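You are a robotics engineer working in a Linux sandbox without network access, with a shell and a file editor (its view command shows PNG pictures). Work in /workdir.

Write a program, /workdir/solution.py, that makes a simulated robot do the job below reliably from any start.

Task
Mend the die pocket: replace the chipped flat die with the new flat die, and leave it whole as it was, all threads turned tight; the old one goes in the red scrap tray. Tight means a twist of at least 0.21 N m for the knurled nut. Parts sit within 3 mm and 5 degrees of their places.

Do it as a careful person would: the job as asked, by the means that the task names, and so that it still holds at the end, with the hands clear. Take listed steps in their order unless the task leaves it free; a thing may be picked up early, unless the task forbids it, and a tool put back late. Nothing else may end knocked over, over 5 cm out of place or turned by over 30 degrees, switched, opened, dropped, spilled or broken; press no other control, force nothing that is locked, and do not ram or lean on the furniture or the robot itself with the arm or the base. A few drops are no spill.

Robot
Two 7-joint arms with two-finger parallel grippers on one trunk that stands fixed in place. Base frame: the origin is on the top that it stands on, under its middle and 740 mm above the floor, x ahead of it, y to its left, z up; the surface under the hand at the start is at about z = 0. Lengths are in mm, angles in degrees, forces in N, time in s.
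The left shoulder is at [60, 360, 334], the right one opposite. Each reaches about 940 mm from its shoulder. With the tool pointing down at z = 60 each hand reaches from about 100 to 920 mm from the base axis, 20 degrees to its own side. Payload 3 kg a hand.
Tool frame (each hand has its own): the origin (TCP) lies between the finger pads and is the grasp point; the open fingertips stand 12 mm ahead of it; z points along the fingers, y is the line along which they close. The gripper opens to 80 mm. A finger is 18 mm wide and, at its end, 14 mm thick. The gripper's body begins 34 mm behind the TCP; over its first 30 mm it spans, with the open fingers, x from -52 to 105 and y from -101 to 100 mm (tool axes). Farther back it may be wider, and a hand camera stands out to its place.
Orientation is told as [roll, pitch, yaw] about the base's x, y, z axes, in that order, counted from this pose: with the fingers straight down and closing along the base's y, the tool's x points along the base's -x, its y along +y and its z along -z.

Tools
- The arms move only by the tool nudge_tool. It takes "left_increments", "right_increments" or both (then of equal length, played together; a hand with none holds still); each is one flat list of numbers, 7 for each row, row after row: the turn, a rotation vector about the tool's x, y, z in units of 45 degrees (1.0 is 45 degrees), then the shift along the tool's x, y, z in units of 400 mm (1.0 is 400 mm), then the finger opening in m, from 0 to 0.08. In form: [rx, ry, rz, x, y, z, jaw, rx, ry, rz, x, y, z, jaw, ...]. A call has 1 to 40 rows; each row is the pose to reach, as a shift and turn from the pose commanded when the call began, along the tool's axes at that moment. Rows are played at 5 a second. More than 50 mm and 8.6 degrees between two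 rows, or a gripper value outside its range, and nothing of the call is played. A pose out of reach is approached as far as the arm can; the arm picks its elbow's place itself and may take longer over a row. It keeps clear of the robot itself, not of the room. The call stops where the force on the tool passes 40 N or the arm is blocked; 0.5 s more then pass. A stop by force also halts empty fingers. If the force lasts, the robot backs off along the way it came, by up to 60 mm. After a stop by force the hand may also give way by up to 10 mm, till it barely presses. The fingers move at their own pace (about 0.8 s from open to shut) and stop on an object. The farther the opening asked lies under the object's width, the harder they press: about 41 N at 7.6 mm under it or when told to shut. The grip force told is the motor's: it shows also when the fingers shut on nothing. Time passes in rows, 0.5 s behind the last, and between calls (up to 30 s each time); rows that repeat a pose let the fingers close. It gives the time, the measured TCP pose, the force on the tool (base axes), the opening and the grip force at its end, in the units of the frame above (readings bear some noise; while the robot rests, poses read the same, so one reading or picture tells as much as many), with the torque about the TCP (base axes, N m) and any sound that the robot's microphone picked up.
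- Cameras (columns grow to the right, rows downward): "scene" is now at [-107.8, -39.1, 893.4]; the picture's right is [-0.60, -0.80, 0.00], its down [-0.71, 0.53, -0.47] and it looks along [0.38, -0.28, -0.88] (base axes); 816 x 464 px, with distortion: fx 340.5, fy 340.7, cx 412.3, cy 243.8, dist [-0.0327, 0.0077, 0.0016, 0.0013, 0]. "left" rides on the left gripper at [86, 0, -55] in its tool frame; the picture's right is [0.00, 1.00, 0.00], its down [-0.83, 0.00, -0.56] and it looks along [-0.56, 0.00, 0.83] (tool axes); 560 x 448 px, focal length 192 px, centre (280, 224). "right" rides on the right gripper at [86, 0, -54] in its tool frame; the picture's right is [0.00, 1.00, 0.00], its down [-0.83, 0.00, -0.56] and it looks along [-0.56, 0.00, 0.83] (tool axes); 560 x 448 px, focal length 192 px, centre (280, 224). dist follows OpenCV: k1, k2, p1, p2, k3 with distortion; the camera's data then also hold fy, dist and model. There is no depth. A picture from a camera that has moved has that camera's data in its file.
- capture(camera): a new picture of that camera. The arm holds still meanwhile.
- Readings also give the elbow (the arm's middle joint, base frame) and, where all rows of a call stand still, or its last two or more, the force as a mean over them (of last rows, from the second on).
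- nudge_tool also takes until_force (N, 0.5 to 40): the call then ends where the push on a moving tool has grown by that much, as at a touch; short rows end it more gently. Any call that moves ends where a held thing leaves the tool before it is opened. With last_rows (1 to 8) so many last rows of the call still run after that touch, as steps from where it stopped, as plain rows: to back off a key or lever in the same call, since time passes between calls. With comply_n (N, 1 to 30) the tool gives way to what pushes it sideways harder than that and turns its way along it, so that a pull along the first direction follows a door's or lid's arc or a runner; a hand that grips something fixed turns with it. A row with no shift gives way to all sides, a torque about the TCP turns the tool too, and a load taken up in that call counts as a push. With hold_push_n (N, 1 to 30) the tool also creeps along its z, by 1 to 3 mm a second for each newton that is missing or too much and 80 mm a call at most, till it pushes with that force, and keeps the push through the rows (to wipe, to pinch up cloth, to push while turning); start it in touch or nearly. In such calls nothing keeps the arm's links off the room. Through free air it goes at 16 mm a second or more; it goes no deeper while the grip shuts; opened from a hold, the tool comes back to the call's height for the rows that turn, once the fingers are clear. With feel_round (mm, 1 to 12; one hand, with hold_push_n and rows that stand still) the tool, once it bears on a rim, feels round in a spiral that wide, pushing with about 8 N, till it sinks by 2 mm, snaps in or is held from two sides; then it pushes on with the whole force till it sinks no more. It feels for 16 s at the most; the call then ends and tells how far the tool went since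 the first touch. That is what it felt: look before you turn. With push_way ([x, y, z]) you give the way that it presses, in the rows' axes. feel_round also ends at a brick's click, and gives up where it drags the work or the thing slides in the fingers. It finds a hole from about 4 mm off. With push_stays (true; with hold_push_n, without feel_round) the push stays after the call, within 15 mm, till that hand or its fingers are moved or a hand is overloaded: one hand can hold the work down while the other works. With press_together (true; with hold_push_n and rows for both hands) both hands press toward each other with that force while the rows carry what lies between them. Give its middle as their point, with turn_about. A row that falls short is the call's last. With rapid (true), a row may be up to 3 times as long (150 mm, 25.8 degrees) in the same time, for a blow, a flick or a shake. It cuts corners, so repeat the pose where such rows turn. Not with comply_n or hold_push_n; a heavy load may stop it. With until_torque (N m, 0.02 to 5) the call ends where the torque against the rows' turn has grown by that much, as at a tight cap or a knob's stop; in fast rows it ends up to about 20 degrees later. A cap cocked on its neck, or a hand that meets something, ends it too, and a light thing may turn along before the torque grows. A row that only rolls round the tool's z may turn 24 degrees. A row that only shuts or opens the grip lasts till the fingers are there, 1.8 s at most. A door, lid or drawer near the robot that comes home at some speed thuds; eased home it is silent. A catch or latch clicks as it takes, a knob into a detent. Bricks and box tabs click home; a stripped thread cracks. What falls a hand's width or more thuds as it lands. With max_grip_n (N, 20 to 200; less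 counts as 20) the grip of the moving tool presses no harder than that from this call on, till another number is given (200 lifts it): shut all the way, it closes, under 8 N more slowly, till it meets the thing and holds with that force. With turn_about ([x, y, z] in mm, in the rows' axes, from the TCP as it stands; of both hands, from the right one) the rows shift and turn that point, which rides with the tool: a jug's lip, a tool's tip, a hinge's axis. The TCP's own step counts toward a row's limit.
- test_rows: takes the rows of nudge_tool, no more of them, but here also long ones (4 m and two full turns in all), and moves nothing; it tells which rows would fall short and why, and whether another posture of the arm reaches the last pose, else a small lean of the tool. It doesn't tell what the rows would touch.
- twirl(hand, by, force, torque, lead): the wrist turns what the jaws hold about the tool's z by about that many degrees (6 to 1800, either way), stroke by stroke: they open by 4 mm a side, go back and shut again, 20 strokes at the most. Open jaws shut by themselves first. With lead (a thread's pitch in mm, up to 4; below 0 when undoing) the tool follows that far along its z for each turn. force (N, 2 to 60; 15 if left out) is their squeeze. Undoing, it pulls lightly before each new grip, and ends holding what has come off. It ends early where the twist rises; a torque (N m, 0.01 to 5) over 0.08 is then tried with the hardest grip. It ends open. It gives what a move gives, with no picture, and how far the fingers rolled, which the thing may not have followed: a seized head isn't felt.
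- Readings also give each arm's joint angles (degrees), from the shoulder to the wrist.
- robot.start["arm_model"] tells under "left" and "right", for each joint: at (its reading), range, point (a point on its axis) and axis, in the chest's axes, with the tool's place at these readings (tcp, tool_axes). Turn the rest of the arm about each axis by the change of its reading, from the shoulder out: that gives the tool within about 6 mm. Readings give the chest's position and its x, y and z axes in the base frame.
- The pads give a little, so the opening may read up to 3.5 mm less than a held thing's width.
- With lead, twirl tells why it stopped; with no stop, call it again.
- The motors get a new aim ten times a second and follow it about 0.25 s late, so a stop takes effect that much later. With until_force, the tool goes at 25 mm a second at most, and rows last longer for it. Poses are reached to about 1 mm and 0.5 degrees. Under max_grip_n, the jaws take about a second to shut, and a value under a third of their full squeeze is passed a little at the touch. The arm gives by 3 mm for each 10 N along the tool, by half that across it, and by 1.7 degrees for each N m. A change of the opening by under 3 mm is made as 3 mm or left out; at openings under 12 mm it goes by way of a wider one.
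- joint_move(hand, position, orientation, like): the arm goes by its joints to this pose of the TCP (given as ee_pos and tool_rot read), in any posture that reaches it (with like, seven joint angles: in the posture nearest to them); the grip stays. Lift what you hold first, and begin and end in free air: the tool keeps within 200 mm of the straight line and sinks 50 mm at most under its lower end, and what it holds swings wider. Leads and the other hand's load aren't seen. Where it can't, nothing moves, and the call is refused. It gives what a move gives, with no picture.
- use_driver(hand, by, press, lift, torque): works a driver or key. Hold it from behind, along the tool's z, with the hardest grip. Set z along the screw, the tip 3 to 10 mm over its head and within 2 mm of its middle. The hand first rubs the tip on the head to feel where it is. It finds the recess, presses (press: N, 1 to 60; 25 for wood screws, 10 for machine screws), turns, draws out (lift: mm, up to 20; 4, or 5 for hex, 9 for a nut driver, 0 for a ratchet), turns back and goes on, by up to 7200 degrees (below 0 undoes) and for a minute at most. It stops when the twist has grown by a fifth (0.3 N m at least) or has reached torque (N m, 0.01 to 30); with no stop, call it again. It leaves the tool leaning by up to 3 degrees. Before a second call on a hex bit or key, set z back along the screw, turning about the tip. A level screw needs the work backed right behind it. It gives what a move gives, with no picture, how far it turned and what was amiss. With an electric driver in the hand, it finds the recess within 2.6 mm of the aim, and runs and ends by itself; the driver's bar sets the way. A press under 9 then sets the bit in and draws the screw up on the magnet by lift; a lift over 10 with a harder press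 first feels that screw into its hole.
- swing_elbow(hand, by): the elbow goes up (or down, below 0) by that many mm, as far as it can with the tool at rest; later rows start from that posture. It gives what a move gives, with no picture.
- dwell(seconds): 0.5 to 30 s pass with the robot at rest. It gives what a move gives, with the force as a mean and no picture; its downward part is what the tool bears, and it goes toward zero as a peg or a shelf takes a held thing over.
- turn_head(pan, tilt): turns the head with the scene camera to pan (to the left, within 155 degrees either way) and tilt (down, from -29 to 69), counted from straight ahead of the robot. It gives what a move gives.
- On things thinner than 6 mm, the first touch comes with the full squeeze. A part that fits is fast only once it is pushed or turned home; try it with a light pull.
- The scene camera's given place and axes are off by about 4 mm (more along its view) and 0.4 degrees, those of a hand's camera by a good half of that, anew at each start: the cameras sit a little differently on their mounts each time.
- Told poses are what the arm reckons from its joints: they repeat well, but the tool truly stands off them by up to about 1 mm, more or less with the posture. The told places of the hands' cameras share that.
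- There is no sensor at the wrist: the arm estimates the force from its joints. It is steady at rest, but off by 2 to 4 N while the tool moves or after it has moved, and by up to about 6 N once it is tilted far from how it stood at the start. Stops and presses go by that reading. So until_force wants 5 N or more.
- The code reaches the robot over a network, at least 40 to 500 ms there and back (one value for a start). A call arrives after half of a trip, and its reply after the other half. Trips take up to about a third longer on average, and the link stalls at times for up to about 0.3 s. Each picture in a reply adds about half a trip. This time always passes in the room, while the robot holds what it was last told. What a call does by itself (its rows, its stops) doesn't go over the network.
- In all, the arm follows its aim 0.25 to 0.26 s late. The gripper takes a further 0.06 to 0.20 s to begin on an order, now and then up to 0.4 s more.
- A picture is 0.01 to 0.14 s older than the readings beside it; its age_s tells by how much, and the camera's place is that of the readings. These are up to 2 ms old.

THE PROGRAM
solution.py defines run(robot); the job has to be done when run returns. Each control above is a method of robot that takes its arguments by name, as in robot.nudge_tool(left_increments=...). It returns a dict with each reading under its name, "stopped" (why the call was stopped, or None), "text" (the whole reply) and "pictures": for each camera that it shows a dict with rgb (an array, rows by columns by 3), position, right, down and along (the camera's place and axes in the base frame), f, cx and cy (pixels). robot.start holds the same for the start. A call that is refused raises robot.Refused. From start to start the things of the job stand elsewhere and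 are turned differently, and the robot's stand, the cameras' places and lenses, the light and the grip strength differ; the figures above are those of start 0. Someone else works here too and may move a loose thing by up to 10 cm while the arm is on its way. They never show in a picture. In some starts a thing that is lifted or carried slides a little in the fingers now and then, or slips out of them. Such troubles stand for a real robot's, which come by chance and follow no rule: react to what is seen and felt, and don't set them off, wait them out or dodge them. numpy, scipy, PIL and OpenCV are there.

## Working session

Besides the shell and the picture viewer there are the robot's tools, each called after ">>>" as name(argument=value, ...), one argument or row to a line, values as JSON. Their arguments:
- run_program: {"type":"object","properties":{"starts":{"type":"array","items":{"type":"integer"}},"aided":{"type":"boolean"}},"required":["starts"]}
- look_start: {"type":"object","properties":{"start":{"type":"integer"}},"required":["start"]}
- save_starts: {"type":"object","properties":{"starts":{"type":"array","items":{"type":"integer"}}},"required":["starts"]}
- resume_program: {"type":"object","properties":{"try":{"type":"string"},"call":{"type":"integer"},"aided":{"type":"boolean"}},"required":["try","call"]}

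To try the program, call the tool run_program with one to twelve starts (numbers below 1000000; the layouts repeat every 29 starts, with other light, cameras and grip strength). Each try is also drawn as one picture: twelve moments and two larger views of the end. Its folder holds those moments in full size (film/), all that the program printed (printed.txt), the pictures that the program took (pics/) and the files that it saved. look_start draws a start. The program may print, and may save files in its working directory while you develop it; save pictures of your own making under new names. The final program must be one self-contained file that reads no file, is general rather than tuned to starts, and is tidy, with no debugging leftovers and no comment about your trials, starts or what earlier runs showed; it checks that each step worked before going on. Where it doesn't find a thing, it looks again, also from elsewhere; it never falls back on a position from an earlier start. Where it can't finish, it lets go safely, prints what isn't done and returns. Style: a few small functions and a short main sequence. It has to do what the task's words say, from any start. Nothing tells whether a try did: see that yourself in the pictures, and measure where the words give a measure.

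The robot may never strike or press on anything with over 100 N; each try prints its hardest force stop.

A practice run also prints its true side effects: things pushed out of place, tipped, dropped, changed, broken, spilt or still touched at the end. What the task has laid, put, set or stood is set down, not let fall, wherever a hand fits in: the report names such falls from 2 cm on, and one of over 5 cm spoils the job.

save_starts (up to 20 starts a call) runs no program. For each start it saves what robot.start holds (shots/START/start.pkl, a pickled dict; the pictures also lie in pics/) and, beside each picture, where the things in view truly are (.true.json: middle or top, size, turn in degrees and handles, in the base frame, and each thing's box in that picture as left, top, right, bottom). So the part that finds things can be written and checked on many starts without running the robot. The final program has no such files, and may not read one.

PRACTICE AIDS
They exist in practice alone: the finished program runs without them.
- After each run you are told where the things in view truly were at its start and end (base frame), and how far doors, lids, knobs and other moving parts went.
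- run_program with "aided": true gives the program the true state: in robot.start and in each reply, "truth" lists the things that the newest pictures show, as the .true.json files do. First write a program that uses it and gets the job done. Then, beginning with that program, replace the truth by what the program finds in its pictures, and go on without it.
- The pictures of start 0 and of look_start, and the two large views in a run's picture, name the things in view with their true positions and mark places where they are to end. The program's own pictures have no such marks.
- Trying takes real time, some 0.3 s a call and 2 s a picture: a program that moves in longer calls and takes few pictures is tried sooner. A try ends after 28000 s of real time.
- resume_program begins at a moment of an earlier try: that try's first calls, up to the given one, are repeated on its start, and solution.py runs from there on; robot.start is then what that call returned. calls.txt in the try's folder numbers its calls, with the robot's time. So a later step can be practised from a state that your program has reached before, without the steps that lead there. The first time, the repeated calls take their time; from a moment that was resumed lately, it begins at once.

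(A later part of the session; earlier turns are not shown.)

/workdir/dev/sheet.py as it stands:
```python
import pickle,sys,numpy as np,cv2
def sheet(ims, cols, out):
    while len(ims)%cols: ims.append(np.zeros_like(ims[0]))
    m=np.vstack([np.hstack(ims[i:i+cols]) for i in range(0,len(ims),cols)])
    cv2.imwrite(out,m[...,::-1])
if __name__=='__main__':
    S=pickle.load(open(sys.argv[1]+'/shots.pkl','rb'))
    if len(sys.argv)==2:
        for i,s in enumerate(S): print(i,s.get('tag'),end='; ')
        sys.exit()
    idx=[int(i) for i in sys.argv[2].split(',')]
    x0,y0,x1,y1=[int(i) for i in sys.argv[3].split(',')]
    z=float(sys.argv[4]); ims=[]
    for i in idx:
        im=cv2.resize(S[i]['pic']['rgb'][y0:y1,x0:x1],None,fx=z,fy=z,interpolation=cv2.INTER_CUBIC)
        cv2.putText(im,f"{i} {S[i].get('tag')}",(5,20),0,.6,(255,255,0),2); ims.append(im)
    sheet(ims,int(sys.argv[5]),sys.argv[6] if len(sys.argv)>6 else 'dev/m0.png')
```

```bash
cd /workdir; cat dev/p_drag.py; cat dev/lg.sh; cat dev/build.sh; ls dev; ls runs | tail -20; for s in 18 28 11; do echo == $s; W=200 dev/lg.sh 026_start$s 0 400 | tail -70; done
```

```text
def _run(robot):
    job = Job(robot); bench = job.bench
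    in_tray = Goal(bench.tray, [frame(x, 0, z, yaw, roll=roll) for (z, roll), yaw, x in product(((8, 0), (1, 90)), (0, 25, -25), (0, 18, -18))])
    try:
        job.persist(job.survey)
        job.persist(job.carry, bench.new_die, in_tray)
        print('done')
    except GiveUp as e: print('GIVEUP', e)
    job.persist(job.withdraw)
#!/bin/bash
# lg.sh run from to : compact log
awk -v a=${2:-0} -v b=${3:-99999} '$1>=a && $1<=b' runs/$1/log.txt | sed -e 's/the force on the tool changed by as much as was asked/TOUCH/; s/\(\.[0-9]\)[0-9]*/\1/3g; s/  */ /g' | cut -c1-${W:-175}
#!/bin/bash
cd /workdir
if [ "$1" = clean ]; then cat src/*.py > solution.py; else cat src/*.py dev/harness.py $1 > solution.py; fi
python -c "import ast;ast.parse(open('/workdir/solution.py').read())" && wc -l solution.py
__pycache__
a.py
b.py
build.sh
cls.py
ed.py
fitgeo.py
fitgeo2.py
harness.py
lg.sh
lib.py
m0.png
m1.png
mount2.npy
o1.txt
ortho.py
p_cal.py
p_data.py
p_drag.py
p_off.py
p_self.py
p_tq.py
q.py
sheet.py
short.sh
show.py
stats.py
t_basin.py
t_cal.py
t_die.py
t_dim.py
t_find.py
t_mark.py
t_mark2.py
t_scene.py
tv.py
vis0.py
022_start28
022_start8
023_start8
024_start28
025_start29
025_start33
025_start34
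025_start36
025_start37
025_start38
025_start40
025_start41
025_start43
025_start46
025_start51
025_start57
026_start11
026_start18
026_start28
026_start7
== 18
 76 106 test: left hand would fall short: row 8, 9, 10, 11 (row 8: the arm would meet the other arm; short by 19.0 mm and 3.0 degrees; no clear posture reaches the last pose from here;
 77 106 test: left hand would fall short: row 10, 11, 12, 13 (row 10: the arm would meet the other arm; short by 16.0 mm and 2.0 degrees; no clear posture reaches the last pose from he
 78 106 test: left hand would fall short: row 8, 10, 11 (row 8: the arm would meet the other arm; short by 16.0 mm and 1.0 degrees; no clear posture reaches the last pose from here; it
 79 106 test: left hand would fall short: row 10, 12, 13 (row 10: the arm would meet the other arm; short by 14.0 mm and 1.0 degrees; no clear posture reaches the last pose from here; 
 80 106 test: left hand would fall short: row 8, 10, 11 (row 8: the arm would meet the other arm; short by 16.0 mm and 1.0 degrees; no clear posture reaches the last pose from here; it
 81 106 test: left hand would fall short: row 11, 13, 14 (row 11: the arm would meet the other arm; short by 12.0 mm and 1.0 degrees; no clear posture reaches the last pose from here; 
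 82 106 test: left hand would fall short: row 8, 10, 11 (row 8: the arm would meet the other arm; short by 12.0 mm and 1.0 degrees; no clear posture reaches the last pose from here; it
 83 106 test: left hand would fall short: row 11, 13, 14 (row 11: the arm would meet the other arm; short by 9.0 mm and 1.0 degrees; no clear posture reaches the last pose from here; i
 84 106 test: left hand would fall short: row 8 (row 8: the arm would meet the other arm; short by 4.0 mm and 0.0 degrees; another posture of the arm reaches the last pose)
 85 106 test: left hand would fall short: row 11 (row 11: the arm would meet the other arm; short by 4.0 mm and 0.0 degrees; another posture of the arm reaches the last pose)
 87 106 APPROACH new die (115.1 -176.2 30.0 | 2.0 45.0 -0.0) 36.0
 89 116 move l 25 [553.4, 215.3, 404.1] [-0.3, 27.2, 36.1] F [1.7, -0.3, -0.8] Mz -0.1 gap 35.7 0.1 
 90 120 move l 16 [114.9, -176.0, 399.5] [0.2, 45.0, 2.4] F [0.6, 0.9, -1.0] Mz 0.0 gap 35.7 0.0 
 91 134 move l 9 {'until_force': 10} [114.7, -177.0, 71.3] [-0.4, 45.1, 1.4] F [1.4, -0.6, -0.5] Mz 0.1 gap 35.7 0.1 
 92 134 fit new die views [13] q 0.98 (81.3 -178.3 17.0 | 1.9 0.0 0.0) moved [ 2.2 -0.9 0. ] ERR [ 1.3 -0.3 -0. ] yaw -0.1 tilt 0 mount [ 0.2 -0.7 -3.5] 
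 93 135 move l 1 [117.0, -177.8, 72.8] [0.3, 45.1, 2.4] F [1.9, -0.6, -1.6] Mz -0.0 gap 35.7 0.0 
 94 137 move l 2 {'until_force': 10} [117.5, -176.8, 29.2] [0.4, 45.1, 1.8] F [0.6, -0.1, -0.2] Mz 0.1 gap 35.7 0.0 
 95 137 fit new die views [14] q 0.87 (83.1 -178.5 17.0 | 2.0 0.0 0.0) moved [ 1.8 -0.2 0. ] ERR [ 3.1 -0.5 -0. ] yaw -0.0 tilt 0 mount [ 0.1 -0.8 -6.5] 
 95 137 LIFT new die 20.0
 96 139 move l 2 [117.3, -176.9, 29.3] [-0.3, 45.1, 1.4] F [0.2, -0.7, 0.1] Mz 0.1 gap 20.0 43.9 
 97 141 move l 2 {'until_force': 13} [117.0, -176.9, 71.6] [-0.2, 44.8, 1.5] F [1.3, 0.7, -5.8] Mz -0.0 gap 20.0 44.1 
 98 141 fit new die views [15] q 0.86 (78.4 -178.8 52.2 | 1.8 -0.7 -0.2) moved [-4.3 -0.9 -7.1] ERR [-0.6 -0.8 -6.8] yaw -0.2 tilt 0 hold (-13.7 -0.8 -41.0 | 0.3 -45.5 -0.3)
 98 141 PUT new die scrap tray
 101 143 move l 2 [117.1, -176.9, 125.0] [-0.2, 44.8, 1.5] F [0.6, -0.3, -4.9] Mz -0.2 gap 20.0 44.0 
 102 145 move l 9 [438.9, -89.1, 123.4] [-0.1, 45.2, 0.0] F [0.1, -0.9, -5.5] Mz -0.0 gap 20.0 43.8 
 103 148 move l 2 {'until_force': 10} [439.1, -90.0, 79.4] [-0.1, 45.1, 0.0] F [1.8, 1.4, -5.6] Mz 0.1 gap 20.0 44.2 
 104 148 fit new die views [16] q 0.91 (399.7 -90.8 58.3 | 0.1 -0.3 -0.1) moved [-0.7 0. -1.9] ERR [-1.3 -0.8 -8.7] yaw 0.1 tilt 0 hold (-12.9 -0.7 -42.8 | 0.0 -45.4 -0.1)
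 105 149 move l 1 [439.8, -89.1, 80.2] [0.6, 44.8, 0.5] F [1.0, 1.7, -6.5] Mz 0.1 gap 20.0 43.6 
 106 152 move l 8 {'until_force': 6} [438.7, -89.2, 36.0] [-0.1, 45.0, 0.0] F [2.1, 0.9, -3.7] Mz 0.1 gap 20.0 44.4 
 107 153 move l 2 [438.8, -89.2, 36.1] [-0.1, 45.0, 0.0] F [1.4, 0.1, -0.1] Mz 0.0 gap 29.9 0.0 
 108 154 move l 2 [438.9, -88.6, 77.6] [-0.1, 45.0, 0.0] F [1.0, 0.6, -2.4] Mz -0.0 gap 29.9 0.0 
 109 154 fit new die views [17] q 0.96 (401.3 -89.6 17.0 | -0.3 0.0 -0.0) moved [1.3 0.4 0. ] ERR [ 1.3 -0.6 0. ] yaw -0.3 tilt 0 mount [-0.1 -0.5 -4.3] 
 109 154 CHOOSE_GRIP new die scrap tray
 111 158 move l 9 [439.0, -88.3, 399.9] [-0.1, 45.0, 0.0] F [0.8, -0.5, -0.6] Mz -0.0 gap 29.9 0.1 
 112 164 move l 25 [405.8, 736.5, 398.0] [-0.3, 13.9, 62.5] F [0.6, 0.5, 0.8] Mz 0.0 gap 29.9 0.2 
 113 166 move l 10 [60.9, 839.7, 401.1] [-0.1, 0.0, 89.9] F [0.2, 0.0, -0.2] Mz 0.1 gap 29.9 0.1 
 115 166 APPROACH new die (401.3 -89.6 30.0 | -0.3 0.0 0.0) 36.0
 117 173 move r 27 [402.1, -89.8, 398.3] [-0.3, 0.0, -0.3] F [1.0, -1.5, 3.3] Mz -0.1 gap 36.5 0.0 
 118 186 move r 9 {'until_force': 10} [401.3, -87.6, 71.3] [0.4, 0.1, -0.4] F [3.5, 0.1, 2.4] Mz -0.0 gap 36.5 0.0 
 119 186 fit new die views [18] q 0.70 (400.4 -89.0 17.0 | -0.1 0.0 0.0) moved [-0.8 0.6 0. ] ERR [0.4 0. 0. ] yaw -0.1 tilt 0 
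 120 187 move r 1 [400.9, -88.9, 72.4] [-0.1, 0.1, 0.2] F [2.1, -0.5, 2.0] Mz -0.0 gap 36.5 0.0 
 121 190 move r 2 {'until_force': 10} [400.3, -89.5, 29.8] [-0.1, -0.2, -0.3] F [-0.7, -0.4, 1.4] Mz 0.0 gap 36.5 0.1 
 122 190 fit new die views [19] q 0.69 (399.7 -88.9 17.0 | -0.1 0.0 -0.0) moved [-0.7 0.1 0. ] ERR [-0.3 0.1 0. ] yaw -0.1 tilt 0 
 122 190 LIFT new die 20.0
 123 191 move r 2 [400.4, -89.4, 29.9] [-0.1, -0.2, -0.2] F [-1.1, -0.2, 1.9] Mz 0.1 gap 20.0 44.0 
 124 193 move r 2 {'until_force': 13} [399.8, -89.2, 71.9] [-0.1, -0.2, -0.3] F [2.0, -0.4, -2.2] Mz -0.0 gap 20.0 43.6 
 125 193 fit new die views [20] q 0.89 (399.7 -89.1 58.9 | -0.4 -0.7 -0.0) moved [ 0.5 0.1 -0.2] ERR [ 0.7 -0.1 -0.1] yaw -0.4 tilt 0 hold (-0.2 0.1 -13.0 | -0.1 -0.5 0.1)
 125 193 PUT new die scrap tray
 128 195 move r 2 [400.1, -89.3, 125.1] [-0.2, -0.2, -0.2] F [1.0, 1.8, -5.4] Mz -0.2 gap 20.0 43.5 
 129 200 move r 25 [417.8, 105.8, 126.3] [-0.7, 0.2, 170.2] F [0.8, -1.7, -3.3] Mz 0.0 gap 20.0 44.5 
 130 203 move r 11 [400.5, 198.1, 124.2] [-0.1, 0.1, -115.0] F [-0.1, 0.1, -2.8] Mz -0.0 gap 20.0 43.6 
 131 206 move r 2 {'until_force': 10} [400.8, 197.6, 75.5] [0.2, 0.6, -114.3] F [2.2, -1.4, -2.1] Mz -0.1 gap 20.0 43.9 
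 132 206 fit new die views [21] q 0.78 (401.0 197.9 63.0 | -114.5 0.1 0.3) moved [-0. 0.1 0.5] ERR [ 0. -0.1 0. ] yaw -0.5 tilt 1 hold (-0.3 0.0 -12.5 | -0.2 -0.5 0.1)
 132 206 fit scrap tray views [21] q 0.72 (398.2 179.8 13.0 | -90.6 0.0 0.0) moved [-2.4 -0.6 0. ] ERR [-1.8 -0.2 -0. ] yaw -0.6 tilt 0 
 133 207 move r 1 [397.5, 197.3, 76.1] [-0.2, 0.3, -115.3] F [1.9, -2.3, -2.0] Mz -0.0 gap 20.0 43.4 
 134 210 move r 8 {'until_force': 6} [398.6, 197.9, 35.9] [-0.2, 0.2, -115.2] F [0.2, -1.6, -1.4] Mz 0.1 gap 20.0 43.6 stopped in row 7 (right hand): TOUCH; the commanded pose now lies on the row's li
 135 210 fit new die views [22] q 0.83 (398.9 198.3 21.8 | -115.3 -0.5 -0.1) moved [ 0.2 0.1 -1.6] ERR [-0.1 0.3 0.8] yaw -0.3 tilt 0 hold (-0.5 0.1 -14.1 | -0.1 -0.7 0.1)
 136 212 move r 2 [398.6, 197.7, 35.9] [-0.4, 0.7, -115.3] F [-0.4, -1.4, 0.3] Mz 0.1 gap 29.9 0.0 
 137 213 move r 2 [398.2, 197.8, 77.6] [-0.4, 0.7, -115.2] F [1.2, -0.4, 3.9] Mz -0.1 gap 29.9 0.1 
 138 213 fit scrap tray views [23] q 0.62 (398.1 179.9 13.0 | -90.4 0.0 0.0) moved [-0.1 0. 0. ] ERR [-1.9 -0.1 -0. ] yaw -0.4 tilt 0 
 138 213 fit new die views [23] q 0.75 (398.6 197.7 21.0 | -115.5 0.0 0.0) moved [ 0.4 -0.2 0. ] ERR [-0.4 -0.3 -0. ] yaw -0.5 tilt 0 
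 138 213 PRINT done
 138 213 WITHDRAW
 138 213 BACK_OFF
 139 214 move r 2 [398.7, 197.6, 77.4] [-0.4, 0.6, -115.3] F [0.5, -1.2, 3.8] Mz -0.1 gap 38.0 0.1 
 140 215 move r 2 [398.0, 198.2, 120.3] [-0.2, 0.5, -115.3] F [0.5, 1.8, 0.4] Mz -0.0 gap 38.0 0.0 
 142 217 move r 7 [397.7, 196.9, 399.3] [-0.2, 0.5, -115.3] F [-0.1, -1.6, 1.2] Mz -0.0 gap 38.0 0.2 
 143 223 move r 25 [592.2, -539.4, 398.9] [0.0, -0.2, 70.0] F [3.0, -0.6, 1.0] Mz -0.0 gap 38.0 0.1 
 144 228 move r 23 [61.9, -843.5, 402.0] [0.0, -0.6, -89.7] F [1.8, 0.4, 1.2] Mz -0.0 gap 38.0 0.1 
 145 229 move r 1 {'until_force': 10} [60.4, -839.8, 399.7] [0.0, 0.2, -90.1] F [1.4, 1.1, 2.2] Mz -0.0 gap 38.0 0.0 
== 28
 42 66 fit new die views [5, 6, 7, 8] q 0.62 (64.9 -240.2 17.0 | -20.3 0.0 -0.0) moved [-6. 2.2 0. ] ERR [-0.1 -0.2 -0. ] yaw -0.3 tilt 0 
 42 66 fit new die views [5, 6, 7, 8] q 0.43 (448.3 -196.7 45.0 | 101.3 90.0 -180.0) moved [24.1 -5.3 0. ] ERR [383.3 43.3 28. ] yaw 121.3 tilt 0 
 42 66 fit new die views [5, 6, 7, 8] q 0.41 (453.8 -200.6 45.0 | 145.2 90.0 -180.0) moved [29.5 -9.2 0. ] ERR [388.8 39.4 28. ] yaw 165.2 tilt 0 
 42 66 fit new die views [5, 6, 7, 8] q 0.62 (64.8 -240.2 17.0 | -20.3 0.0 0.0) moved [-1.5 3.5 0. ] ERR [-0.2 -0.2 -0. ] yaw -0.3 tilt 0 
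 42 66 fit new die views [5, 6, 7, 8] q 0.62 (64.9 -240.3 17.0 | -20.3 0.0 0.0) moved [-1.5 3.5 0. ] ERR [-0.1 -0.3 -0. ] yaw -0.3 tilt 0 
 42 66 fit new die views [5, 6, 7, 8] q 0.23 (40.7 -8.4 45.0 | -83.3 90.0 -180.0) moved [-1. 0.7 0. ] ERR [-24.3 231.6 28. ] yaw -63.3 tilt 0 
 42 66 fit new die views [5, 6, 7, 8] q 0.12 (43.1 -29.7 45.0 | -82.4 90.0 -180.0) moved [ 1.4 -20.7 0. ] ERR [-21.9 210.3 28. ] yaw -62.4 tilt 0 
 42 66 fit new die views [5, 6, 7, 8] q 0.62 (65.2 -240.2 17.5 | -20.1 -0.2 -0.3) moved [-5.7 2.3 0.5] ERR [ 0.2 -0.2 0.5] yaw -0.1 tilt 0 
 42 66 fit new die views [5, 6, 7, 8] q 0.40 (64.0 -243.9 18.9 | -20.2 -0.6 -12.5) moved [-6.9 -1.5 1.9] ERR [-1. -3.9 1.9] yaw -0.2 tilt 0 
 42 66 fit new die views [5, 6, 7, 8] q 0.28 (-9.6 55.2 73.7 | 18.3 -2.2 -9.2) moved [ 0.5 -6.7 -4. ] ERR [-74.6 295.2 56.7] yaw 38.3 tilt 0 
 42 66 fit new die views [5, 6, 7, 8] q 0.00 (-10.1 61.9 77.7 | 29.3 6.5 -3.1) moved [0. 0. 0.] ERR [-75.1 301.9 60.7] yaw 49.3 tilt 0 
 42 66 fit new die views [5, 6, 7, 8] q 0.32 (65.3 -248.2 43.5 | 159.7 0.6 -30.8) moved [-2. 1. 2.3] ERR [ 0.3 -8.2 26.5] yaw 179.7 tilt 0 
 42 66 fit new die views [5, 6, 7, 8] q 0.33 (61.2 -244.9 46.2 | 159.1 -0.7 -22.6) moved [-6.1 4.3 5. ] ERR [-3.8 -4.9 29.2] yaw 179.1 tilt 0 
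 42 66 fit new die views [5, 6, 7, 8] q 0.00 (-30.0 -296.3 50.4 | 119.4 60.0 157.6) moved [0. 0. 0.] ERR [-95. -56.3 33.4] yaw 139.4 tilt 0 
 42 66 fit new die views [5, 6, 7, 8] q 0.00 (-30.0 -296.3 50.4 | 119.4 60.0 157.6) moved [0. 0. 0.] ERR [-95. -56.3 33.4] yaw 139.4 tilt 0 
 42 66 FIND scrap tray [307.2 134.9]
 45 87 move l 10 [306.9, 134.5, 126.9] [-0.2, -0.3, 47.7] F [0.5, 1.0, -0.4] Mz -0.1 gap 80.0 0.1 
 49 91 move l 13 [307.1, 134.4, 124.8] [-0.2, -0.1, -42.5] F [0.0, 0.4, 1.4] Mz -0.0 gap 80.0 0.1 
 53 95 move l 13 [307.0, 135.3, 124.6] [0.0, 0.2, -132.2] F [0.0, 1.3, -0.1] Mz -0.1 gap 80.0 0.1 
 57 99 move l 13 [307.1, 134.8, 125.1] [0.0, -0.3, 137.7] F [0.1, 1.3, -0.3] Mz 0.0 gap 80.0 0.0 
 58 99 fit scrap tray views [9, 10, 11, 12] q 0.93 (299.6 129.9 13.0 | 89.9 0.0 0.0) moved [-7.7 -5. 0. ] ERR [-0.4 -0.1 0. ] yaw 179.9 tilt 0 
 58 99 CHOOSE_GRIP new die scrap tray
 58 99 DRAG new die
 59 99 test: left hand would fall short: row 5, 6, 7, 8, 9 (row 5: the arm would meet the robot's body; short by 45.0 mm and 13.0 degrees; no clear posture reaches the last pose from 
 60 99 test: left hand would fall short: row 8, 9, 10, 11, 12 (row 8: the arm would meet the robot's body; short by 33.0 mm and 3.0 degrees; no clear posture reaches the last pose fro
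 61 99 test: left hand would fall short: row 4, 5, 6, 7, 8 (row 4: the arm would meet the robot's body; short by 60.0 mm and 16.0 degrees; no clear posture reaches the last pose from 
 62 99 test: left hand would fall short: row 8, 9, 10, 11, 12 (row 8: the arm would meet the robot's body; short by 126.0 mm and 12.0 degrees; no clear posture reaches the last pose f
 63 99 test: left hand would fall short: row 5, 6, 7, 8, 9 (row 5: the arm would meet the robot's body; short by 45.0 mm and 13.0 degrees; no clear posture reaches the last pose from 
 64 99 test: left hand would fall short: row 8, 9, 10, 12 (row 8: the arm would meet the robot's body; short by 33.0 mm and 3.0 degrees; no clear posture reaches the last pose from he
 65 99 test: left hand would fall short: row 4, 5, 6, 7, 8 (row 4: the arm would meet the robot's body; short by 60.0 mm and 16.0 degrees; no clear posture reaches the last pose from 
 66 99 test: left hand would fall short: row 8, 9, 10, 11, 12 (row 8: the arm would meet the robot's body; short by 126.0 mm and 12.0 degrees; no clear posture reaches the last pose f
 67 99 test: left hand would fall short: row 5, 6, 7 (row 5: the arm would meet the robot's body; short by 45.0 mm and 13.0 degrees; another posture of the arm reaches the last pose)
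 68 99 test: left hand would fall short: row 8, 9, 10 (row 8: the arm would meet the robot's body; short by 33.0 mm and 3.0 degrees; another posture of the arm reaches the last pose)
 69 99 test: left hand would fall short: row 5, 6, 7 (row 5: the arm would meet the robot's body; short by 45.0 mm and 13.0 degrees; no clear posture reaches the last pose from here; 
 70 99 test: left hand would fall short: row 8, 9, 10 (row 8: the arm would meet the robot's body; short by 33.0 mm and 3.0 degrees; no clear posture reaches the last pose from here; 
 71 99 test: left hand would fall short: row 5, 6, 7 (row 5: the arm would meet the robot's body; short by 45.0 mm and 13.0 degrees; another posture of the arm reaches the last pose)
 72 99 test: left hand would fall short: row 8, 9, 10 (row 8: the arm would meet the robot's body; short by 33.0 mm and 3.0 degrees; another posture of the arm reaches the last pose)
 73 99 test: left hand would fall short: row 5, 6, 7, 8, 9 (row 5: the arm would meet the robot's body; short by 67.0 mm and 23.0 degrees; no clear posture reaches the last pose from 
 74 99 test: left hand would fall short: row 8, 9, 10, 11, 12, 13 (row 8: the arm would meet the robot's body; short by 31.0 mm and 3.0 degrees; no clear posture reaches the last pose
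 75 99 test: left hand would fall short: row 4, 5, 6, 7, 8 (row 4: the arm would meet the robot's body; short by 60.0 mm and 16.0 degrees; no clear posture reaches the last pose from 
 76 99 test: left hand would fall short: row 8, 9, 10, 11, 12 (row 8: the arm would meet the robot's body; short by 126.0 mm and 12.0 degrees; no clear posture reaches the last pose f
 77 99 test: left hand would fall short: row 5, 6, 7, 9 (row 5: the arm would meet the robot's body; short by 45.0 mm and 13.0 degrees; another posture of the arm reaches the last pos
 78 99 test: left hand would fall short: row 8, 9, 10 (row 8: the arm would meet the robot's body; short by 33.0 mm and 3.0 degrees; another posture of the arm reaches the last pose)
 79 99 test: left hand would fall short: row 4, 5, 6, 7, 8 (row 4: the arm would meet the robot's body; short by 60.0 mm and 16.0 degrees; no clear posture reaches the last pose from 
 80 99 test: left hand would fall short: row 8, 9, 10, 11, 12 (row 8: the arm would meet the robot's body; short by 126.0 mm and 12.0 degrees; no clear posture reaches the last pose f
 81 99 test: left hand would fall short: row 5, 6, 7 (row 5: the arm would meet the robot's body; short by 45.0 mm and 13.0 degrees; no clear posture reaches the last pose from here; 
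 82 99 test: left hand would fall short: row 8, 9, 10 (row 8: the arm would meet the robot's body; short by 33.0 mm and 3.0 degrees; no clear posture reaches the last pose from here; 
 83 99 test: left hand would fall short: row 4, 5, 6, 7, 8 (row 4: the arm would meet the robot's body; short by 60.0 mm and 16.0 degrees; no clear posture reaches the last pose from 
 84 99 test: left hand would fall short: row 8, 9, 10, 11, 12 (row 8: the arm would meet the robot's body; short by 126.0 mm and 12.0 degrees; no clear posture reaches the last pose f
 85 99 test: left hand would fall short: row 5, 6, 7 (row 5: the arm would meet the robot's body; short by 45.0 mm and 13.0 degrees; no clear posture reaches the last pose from here; 
 86 99 test: left hand would fall short: row 8, 9, 10 (row 8: the arm would meet the robot's body; short by 33.0 mm and 3.0 degrees; no clear posture reaches the last pose from here; 
 87 99 test: left hand would fall short: row 4, 5, 6, 7, 8 (row 4: the arm would meet the robot's body; short by 60.0 mm and 16.0 degrees; no clear posture reaches the last pose from 
 88 99 test: left hand would fall short: row 8, 9, 10, 11, 12 (row 8: the arm would meet the robot's body; short by 126.0 mm and 12.0 degrees; no clear posture reaches the last pose f
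 89 99 test: left hand would fall short: row 5, 6, 7 (row 5: the arm would meet the robot's body; short by 45.0 mm and 13.0 degrees; no clear posture reaches the last pose from here; 
 90 99 test: left hand would fall short: row 8, 9, 10, 11 (row 8: the arm would meet the robot's body; short by 33.0 mm and 3.0 degrees; no clear posture reaches the last pose from he
 91 99 test: left hand would fall short: row 5, 6, 7, 8 (row 5: the arm would meet the robot's body; short by 45.0 mm and 13.0 degrees; another posture of the arm reaches the last pos
 92 99 test: left hand would fall short: row 8, 9, 10, 11, 12 (row 8: the arm would meet the robot's body; short by 33.0 mm and 3.0 degrees; another posture of the arm reaches the las
 93 99 test: left hand would fall short: row 5, 6, 7, 8, 9 (row 5: the arm would meet the robot's body; short by 67.0 mm and 23.0 degrees; no clear posture reaches the last pose from 
 94 99 test: left hand would fall short: row 8, 9, 10, 11, 12, 13 (row 8: the arm would meet the robot's body; short by 31.0 mm and 3.0 degrees; no clear posture reaches the last pose
 95 99 test: left hand would fall short: row 5, 6, 7, 8, 9 (row 5: the arm would meet the robot's body; short by 45.0 mm and 13.0 degrees; another posture of the arm reaches the last 
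 96 99 test: left hand would fall short: row 8, 9, 10, 11, 12 (row 8: the arm would meet the robot's body; short by 33.0 mm and 3.0 degrees; another posture of the arm reaches the las
 97 99 test: left hand would fall short: row 5, 6, 7, 8, 9 (row 5: the arm would meet the robot's body; short by 45.0 mm and 13.0 degrees; no clear posture reaches the last pose from 
 98 99 test: left hand would fall short: row 8, 9, 10, 11, 12 (row 8: the arm would meet the robot's body; short by 33.0 mm and 3.0 degrees; no clear posture reaches the last pose fro
 98 99 PRINT GIVEUP the new die lies where no hand can take it
 98 99 WITHDRAW
 98 99 BACK_OFF
 99 110 move l 2 [307.1, 134.8, 125.1] [0.0, -0.3, 137.7] F [0.3, 1.2, -0.2] Mz -0.0 gap 80.0 0.2 
 101 113 move l 7 [307.4, 135.9, 400.0] [0.1, -0.2, 137.7] F [0.1, 1.5, -1.4] Mz -0.1 gap 80.0 0.1 
 102 118 move l 25 [414.3, 575.2, 400.4] [0.1, 0.1, -48.5] F [0.6, -0.9, 0.5] Mz -0.2 gap 80.0 0.2 
 103 123 move l 20 [60.5, 840.9, 398.9] [-0.4, 0.4, 90.0] F [1.8, 1.0, 0.4] Mz -0.1 gap 80.0 0.0 
== 11
 144 118 PRINT Trying again: the hand does not get there.
 144 118 BACK_OFF
 145 119 move l 2 [171.7, -243.4, 113.4] [0.0, -9.6, -170.2] F [0.5, -1.0, -0.9] Mz -0.1 gap 69.9 0.1 
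 146 120 move l 1 [171.7, -243.4, 113.4] [0.0, -9.6, -170.2] F [0.4, -0.9, -1.0] Mz -0.1 gap 69.9 0.0 left hand out of reach, approached as far as the arm can: row 1 (row 1: the arm would meet the oth
 146 120 PRINT Trying again: the hand does not get there.
 146 120 BACK_OFF
 147 121 move l 2 [171.7, -243.4, 113.4] [0.0, -9.6, -169.7] F [0.2, -1.2, -2.0] Mz -0.1 gap 78.0 0.1 
 148 122 move l 1 [171.7, -243.4, 113.4] [0.0, -9.6, -169.7] F [0.2, -1.2, -2.0] Mz -0.1 gap 78.0 0.0 left hand out of reach, approached as far as the arm can: row 1 (row 1: the arm would meet the oth
 148 122 PRINT Trying again: the hand does not get there.
 148 122 BACK_OFF
 149 123 move l 2 [171.7, -243.4, 113.4] [0.0, -9.6, -169.7] F [0.0, -1.3, -1.9] Mz -0.1 gap 78.0 0.0 
 150 124 move l 1 [171.7, -243.4, 113.4] [0.0, -9.6, -169.7] F [0.0, -1.3, -1.9] Mz -0.1 gap 78.0 0.0 left hand out of reach, approached as far as the arm can: row 1 (row 1: the arm would meet the oth
 150 124 PRINT Trying again: the hand does not get there.
 150 124 BACK_OFF
 151 125 move l 2 [171.7, -243.4, 113.4] [0.0, -9.6, -169.7] F [0.1, -1.2, -2.0] Mz -0.1 gap 78.0 0.0 
 152 126 move l 1 [171.7, -243.4, 113.4] [0.0, -9.6, -169.7] F [0.1, -1.3, -1.9] Mz -0.1 gap 78.0 0.1 left hand out of reach, approached as far as the arm can: row 1 (row 1: the arm would meet the oth
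 152 126 PRINT Trying again: the hand does not get there.
 152 126 BACK_OFF
 153 126 move l 2 [171.7, -243.4, 113.4] [0.0, -9.6, -169.7] F [0.1, -1.2, -1.9] Mz -0.1 gap 78.0 0.2 
 154 127 move l 1 [171.7, -243.4, 113.4] [0.0, -9.6, -169.7] F [0.1, -1.2, -1.9] Mz -0.1 gap 78.0 0.0 left hand out of reach, approached as far as the arm can: row 1 (row 1: the arm would meet the oth
 154 127 PRINT Trying again: the hand does not get there.
 154 127 BACK_OFF
 155 128 move l 2 [171.7, -243.4, 113.4] [0.0, -9.6, -169.7] F [0.2, -1.1, -1.8] Mz -0.1 gap 78.0 0.1 
 156 129 move l 1 [171.7, -243.4, 113.4] [0.0, -9.6, -169.7] F [0.2, -1.2, -2.1] Mz -0.1 gap 78.0 0.1 left hand out of reach, approached as far as the arm can: row 1 (row 1: the arm would meet the oth
 156 129 PRINT Trying again: the hand does not get there.
 156 129 BACK_OFF
 157 130 move l 2 [171.7, -243.4, 113.4] [0.0, -9.6, -169.7] F [0.1, -1.1, -2.0] Mz -0.1 gap 78.0 0.2 
 158 131 move l 1 [171.7, -243.4, 113.4] [0.0, -9.6, -169.7] F [0.0, -1.3, -1.9] Mz -0.1 gap 78.0 0.0 left hand out of reach, approached as far as the arm can: row 1 (row 1: the arm would meet the oth
 158 131 PRINT Trying again: the hand does not get there.
 158 131 BACK_OFF
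 159 132 move l 2 [171.7, -243.4, 113.4] [0.0, -9.6, -169.7] F [0.0, -1.2, -1.9] Mz -0.1 gap 78.0 0.0 
 160 133 move l 1 [171.7, -243.4, 113.4] [0.0, -9.6, -169.7] F [0.1, -1.2, -2.0] Mz -0.1 gap 78.0 0.1 left hand out of reach, approached as far as the arm can: row 1 (row 1: the arm would meet the oth
 160 133 PRINT Trying again: the hand does not get there.
 160 133 BACK_OFF
 161 134 move l 2 [171.7, -243.4, 113.4] [0.0, -9.6, -169.7] F [0.1, -1.1, -1.9] Mz -0.1 gap 78.0 0.0 
 162 135 move l 1 [171.7, -243.4, 113.4] [0.0, -9.6, -169.7] F [0.0, -1.3, -1.9] Mz -0.1 gap 78.0 0.1 left hand out of reach, approached as far as the arm can: row 1 (row 1: the arm would meet the oth
 162 135 PRINT Trying again: the hand does not get there.
 162 135 BACK_OFF
 163 136 move l 2 [171.7, -243.4, 113.4] [0.0, -9.6, -169.7] F [0.0, -1.2, -2.0] Mz -0.1 gap 78.0 0.0 
 164 136 move l 1 [171.7, -243.4, 113.4] [0.0, -9.6, -169.7] F [0.1, -1.0, -2.0] Mz -0.1 gap 78.0 0.1 left hand out of reach, approached as far as the arm can: row 1 (row 1: the arm would meet the oth
 164 136 PRINT Trying again: the hand does not get there.
 164 136 BACK_OFF
 165 137 move l 2 [171.7, -243.4, 113.4] [0.0, -9.6, -169.7] F [0.0, -1.1, -1.9] Mz -0.1 gap 78.0 0.1 
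 166 138 move l 1 [171.7, -243.4, 113.4] [0.0, -9.6, -169.7] F [0.1, -1.2, -2.0] Mz -0.1 gap 78.0 0.1 left hand out of reach, approached as far as the arm can: row 1 (row 1: the arm would meet the oth
 166 138 PRINT Trying again: the hand does not get there.
 166 138 BACK_OFF
 167 139 move l 2 [171.7, -243.4, 113.4] [0.0, -9.6, -169.7] F [0.1, -1.2, -1.9] Mz -0.1 gap 78.0 0.0 
 168 140 move l 1 [171.7, -243.4, 113.4] [0.0, -9.6, -169.7] F [-0.1, -1.3, -2.0] Mz -0.1 gap 78.0 0.0 left hand out of reach, approached as far as the arm can: row 1 (row 1: the arm would meet the ot
 168 140 PRINT Trying again: the hand does not get there.
 168 140 BACK_OFF
 169 141 move l 2 [171.7, -243.4, 113.4] [0.0, -9.6, -169.7] F [0.1, -1.2, -2.0] Mz -0.1 gap 78.0 0.1 
 170 142 move l 1 [171.7, -243.4, 113.4] [0.0, -9.6, -169.7] F [0.1, -1.1, -2.0] Mz -0.1 gap 78.0 0.0 left hand out of reach, approached as far as the arm can: row 1 (row 1: the arm would meet the oth
 170 142 PRINT Trying again: the hand does not get there.
 170 142 BACK_OFF
 171 143 move l 2 [171.7, -243.4, 113.4] [0.0, -9.6, -169.7] F [0.0, -1.2, -2.0] Mz -0.1 gap 78.0 0.0 
 172 144 move l 1 [171.7, -243.4, 113.4] [0.0, -9.6, -169.7] F [0.1, -1.2, -2.0] Mz -0.1 gap 78.0 0.0 left hand out of reach, approached as far as the arm can: row 1 (row 1: the arm would meet the oth
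 172 144 PRINT Trying again: the hand does not get there.
 172 144 BACK_OFF
 173 145 move l 2 [171.7, -243.4, 113.4] [0.0, -9.6, -169.7] F [0.0, -1.2, -2.0] Mz -0.1 gap 78.0 0.1 
 174 146 move l 1 [171.7, -243.4, 113.4] [0.0, -9.6, -169.7] F [0.2, -1.0, -1.9] Mz -0.1 gap 78.0 0.0 left hand out of reach, approached as far as the arm can: row 1 (row 1: the arm would meet the oth
 174 146 PRINT Trying again: the hand does not get there.
 174 146 BACK_OFF
 175 146 move l 2 [171.7, -243.4, 113.4] [0.0, -9.6, -169.7] F [0.1, -1.2, -2.0] Mz -0.1 gap 78.0 0.0 
 176 147 move l 1 [171.7, -243.4, 113.4] [0.0, -9.6, -169.7] F [0.1, -1.3, -1.9] Mz -0.2 gap 78.0 0.0 left hand out of reach, approached as far as the arm can: row 1 (row 1: the arm would meet the oth
 176 147 PRINT Trying again: the hand does not get there.
 176 147 BACK_OFF
 177 148 move l 2 [171.7, -243.4, 113.4] [0.0, -9.6, -169.7] F [0.1, -1.2, -2.1] Mz -0.1 gap 78.0 0.0 
 178 149 move l 1 [171.7, -243.4, 113.4] [0.0, -9.6, -169.7] F [0.2, -1.3, -2.0] Mz -0.1 gap 78.0 0.1 left hand out of reach, approached as far as the arm can: row 1 (row 1: the arm would meet the oth
 178 149 PRINT Trying again: the hand does not get there.
 178 149 Traceback (most recent call last):
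```

```bash
cd /workdir; cat dev/harness.py 2>/dev/null; cat dev/tv.py
```

```text
# ================= development harness =================
import pickle as _pk, time as _time, traceback as _tb, builtins as _bi
_log = open('log.txt', 'w')
_T0 = _time.time()
class _S: clock = 0; truth = []; calls = 0; views = 0; tests = 0; mishaps = 0
np.set_printoptions(suppress=True, precision=1, linewidth=200)
def L(*a):
    _log.write('%4d %5.0f ' % (_S.calls, _S.clock) + ' '.join(str(x) for x in a) + '\n'); _log.flush()
def print(*a):
    L('PRINT', *a); _bi.print('[%d]' % _S.calls, *a)
def _fmt(T):
    e = Rotation.from_matrix(T[:3, :3] @ frame(pitch=1e-3)[:3, :3]).as_euler('ZYX', degrees=True)
    return '(%.1f %.1f %.1f | %.1f %.1f %.1f)' % (*T[:3, 3], *e)
_NAMES = {'die pocket': 'die pocket', 'scrap tray': 'scrap tray', 'new die': 'flat die', 'chipped die': 'chipped flat die', 'clamp': 'die clamp', 'nut': 'knurled nut'}
def _err(thing, T):
    c = [t for t in _S.truth if t['name'] == _NAMES[thing.name] and 'centre' in t]
    if not c: return ''
    t = min(c, key=lambda t: np.linalg.norm(T[:3, 3] - t['centre'])); p = np.array(t['centre'], float)
    if thing.name == 'die pocket': p[2] = 8
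    if thing.name == 'scrap tray': p[2] = 13
    if thing.name == 'nut': p += 3 * T[:3, 2]
    y = wrap(yaw_of(T) - t['yaw'] - 90 * (thing.name == 'clamp'))
    return 'ERR %s yaw %s tilt %s' % (T[:3, 3] - p, '-' if thing.round else '%.1f' % y, t['tilt'])
class _Robot:
    def __init__(s, r): s._r = r; s.start = r.start; s.Refused = r.Refused
    def __getattr__(s, name):
        def call(**kw):
            _S.calls += 1
            try: r = getattr(s._r, name)(**kw)
            except s.Refused as e:
                L('REFUSED', name, e); raise
            _S.clock = r.get('clock', _S.clock)
            if name == 'capture':
                _S.truth = r.get('truth', []); _S.pic = r['pictures'][kw['camera']]
            elif name == 'test_rows':
                _S.tests += 1
                if 'every row' not in r['text']: L('   test:', r['text'][:170].replace('\n', ' '))
            elif name == 'twirl':
                h = kw['hand']; L('   twirl', kw['by'], r[h + '_ee_pos'], r[h + '_tool_rot'], r['stopped'], [l for l in r['text'].split('\n') if 'rolled' in l or 'strokes' in l or 'sound' in l])
            elif name == 'nudge_tool':
                h = 'left' if 'left_increments' in kw else 'right'
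                L('   move', h[0], len(kw[h + '_increments']) // 7, {k: v for k, v in kw.items() if 'incr' not in k} or '', r[h + '_ee_pos'], r[h + '_tool_rot'], 'F', r[h + '_wrist_force'], 'Mz', r[h + '_moment'][2], 'gap', r[h + '_finger_gap'], r[h + '_grasp_force'], r['stopped'] or '',
                  *[l for l in r['text'].split('\n') if 'sound' in l or 'reach' in l or 'feel' in l or 'felt' in l or 'sank' in l or 'touch' in l])
            return r
        return call
_look = Arm.look
def look(self):
    v = _look(self); _S.views += 1; v.number = _S.views
    pic = dict(_S.pic); pic['rgb'] = cv2.imencode('.png', pic['rgb'], [cv2.IMWRITE_PNG_COMPRESSION, 1])[1] if SAVE_RGB else None
    with open('views.pkl', 'ab') as f:
        _pk.dump(dict(n=_S.views, call=_S.calls, pic=pic, camera=self.camera, hand=self.pose, gap=self.gap, truth=_S.truth, things=[t.pose for t in self.bench.things], mark=self.bench.new_die.mark and tuple(self.bench.new_die.mark), spots=self.bench.spots, side=self.side, ends=self.bench.ends), f)
    return v
SAVE_RGB = False
Arm.look = look
_fit = Bench.fit
def fit(self, thing, views, guesses, *a, **k):
    f = _fit(self, thing, views, guesses, *a, **k)
    L('  fit', thing.name, 'views', [getattr(v, 'number', 0) for v in views], 'q %.2f' % f.quality, _fmt(f.pose), 'moved', f.pose[:3, 3] - guesses[0][:3, 3], _err(thing, f.pose),
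      'mount %s' % f.mount[:3, 3] if np.any(f.mount[:3, 3]) else '', 'hold ' + _fmt(relative(thing.host.pose, f.pose)) if isinstance(thing.host, Arm) else '')
    return f
Bench.fit = fit
def _wrap(cls, name):
    f = getattr(cls, name)
    def g(self, *a, **k):
        L(name.upper(), *[getattr(x, 'name', None) or (_fmt(x) if getattr(x, 'shape', 0) == (4, 4) else getattr(getattr(x, 'host', 0), 'name', x)) for x in a])
        return f(self, *a, **k)
    setattr(cls, name, g)
for _n in ('survey', 'find', 'choose_grip', 'approach', 'lift', 'put', 'back_off', 'unscrew', 'screw_on', 'withdraw', 'drag', 'inspect'):
    if hasattr(Job, _n): _wrap(Job, _n)
_run = run
def run(robot):
    try: _run(_Robot(robot))
    except Exception:
        L(_tb.format_exc()); _bi.print(_tb.format_exc()[-700:])
    _bi.print('calls %d views %d tests %d clock %.0f wall %.0f cpu %.0f' % (_S.calls, _S.views, _S.tests, _S.clock, _time.time() - _T0, _time.process_time()))
import sys,glob,pickle,json,time,os
sys.path.insert(0,'/workdir/dev')
from sheet import sheet
exec(''.join(open(f).read() for f in sorted(glob.glob('/workdir/src/*.py'))))
np.set_printoptions(suppress=True,precision=2,linewidth=200)
def true_pose(t):
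    n=t['name']; c=list(t['centre'])
    if n=='die pocket': c[2]=8
    if n=='knurled nut': c[2]+=3*np.cos(np.radians(t['tilt']))
    return frame(*c,yaw=t['yaw']+(90 if n=='die clamp' else 0),roll=t['tilt'])
KIND={'die pocket':POCKET,'flat die':NEW_DIE,'chipped flat die':OLD_DIE,'die clamp':CLAMP,'knurled nut':NUT,'scrap tray':TRAY}
TH={k:Thing(k,v) for k,v in KIND.items()}
def yaw_of(T): return np.degrees(np.arctan2(T[1,0],T[0,0]))
def hview(s,mount=np.eye(4)):
    H=frame(*s['p']); H[:3,:3]=s['R']@np.diag([-1.,1,-1])
    v=View(s['pic'],H@CAMERA@mount,H,s.get('gap',80)); v.hand=H; v.rgb=s['pic']['rgb']; return v
def overlay(v,items,others=[],box=(0,0,560,448),z=1.5,text=''):
    x0,y0,x1,y1=box; rgb=v.rgb.copy()
    rgb[cv2.morphologyEx(v.open,cv2.MORPH_GRADIENT,np.ones((2,2),np.uint8))>0]=(0,255,255)
    im=cv2.resize(rgb[y0:y1,x0:x1],None,fx=z,fy=z,interpolation=cv2.INTER_CUBIC)
    for th,T in items:
        P,n,f,w=match_edges(v,th,T,others,np.eye(4),1.5)
        for u,g in zip(v.project(placed(T,P)),w):
            cv2.circle(im,tuple(np.int32(((u+.5-[x0,y0])*z-.5)*16)),16,(0,255,0) if g else (255,0,255),-1,cv2.LINE_AA,4)
    cv2.putText(im,text,(5,18),0,.55,(255,255,0),2)
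    return im
def load_views(run):
    out={}
    with open(f'{run}/views.pkl','rb') as f:
        while True:
            try: d=pickle.load(f)
            except EOFError: break
            d['run']=run; out[d['n']]=d
    return out
def rview(d,mount=None):
    pic=dict(d['pic']); fs=sorted(glob.glob(f"{d['run']}/pics/*_left.png")+glob.glob(f"{d['run']}/pics/*_right.png"))
    fs=sorted([f for f in fs if not os.path.basename(f).startswith('000')],key=lambda f:int(os.path.basename(f).split('_')[0]))
    pic['rgb']=cv2.imread(fs[d['n']-1])[...,::-1].copy()
    v=View(pic,d['hand']@(d['camera'] if mount is None else CAMERA@mount),d['hand'],d['gap']); v.hand=d['hand']; v.rgb=pic['rgb']; return v
def rbench(d):
    B=Bench()
    for th,T in zip(B.things,d['things']): th.host=None; th.offset=T
    B.new_die.mark=d['mark'] and Mark(*d['mark']); B.ends=d['ends']; B.spots=d.get('spots')
    B.fixtures+=[Box(frame(end,lane,0,pitch=26)@frame(100,0,150),np.array((100,25,150))) for end,lane in zip(B.ends,B.lanes)]
    return B
class FakeRobot:
    Refused=ValueError
    def __init__(s):
        s.start=pickle.load(open('/workdir/shots/0/start.pkl','rb'))
    def test_rows(s,**k): return {'text':'every row is in reach'}
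def rjob(d,main=None):
    J=Job(FakeRobot()); B=rbench(d); J.bench=B
    for a in J.arms: a.bench=B
    J.arms.sort(key=lambda a:a.side!=(main or d['side'])); J.arm=J.arms[0]; J.arm.pose=d['hand']; J.arm.jaw=d['gap']
    return J
def fmt(T):
    e = Rotation.from_matrix(T[:3, :3] @ frame(pitch=1e-3)[:3, :3]).as_euler('ZYX', degrees=True)
    return '(%.1f %.1f %.1f | %.1f %.1f %.1f)' % (*T[:3, 3], *e)
```

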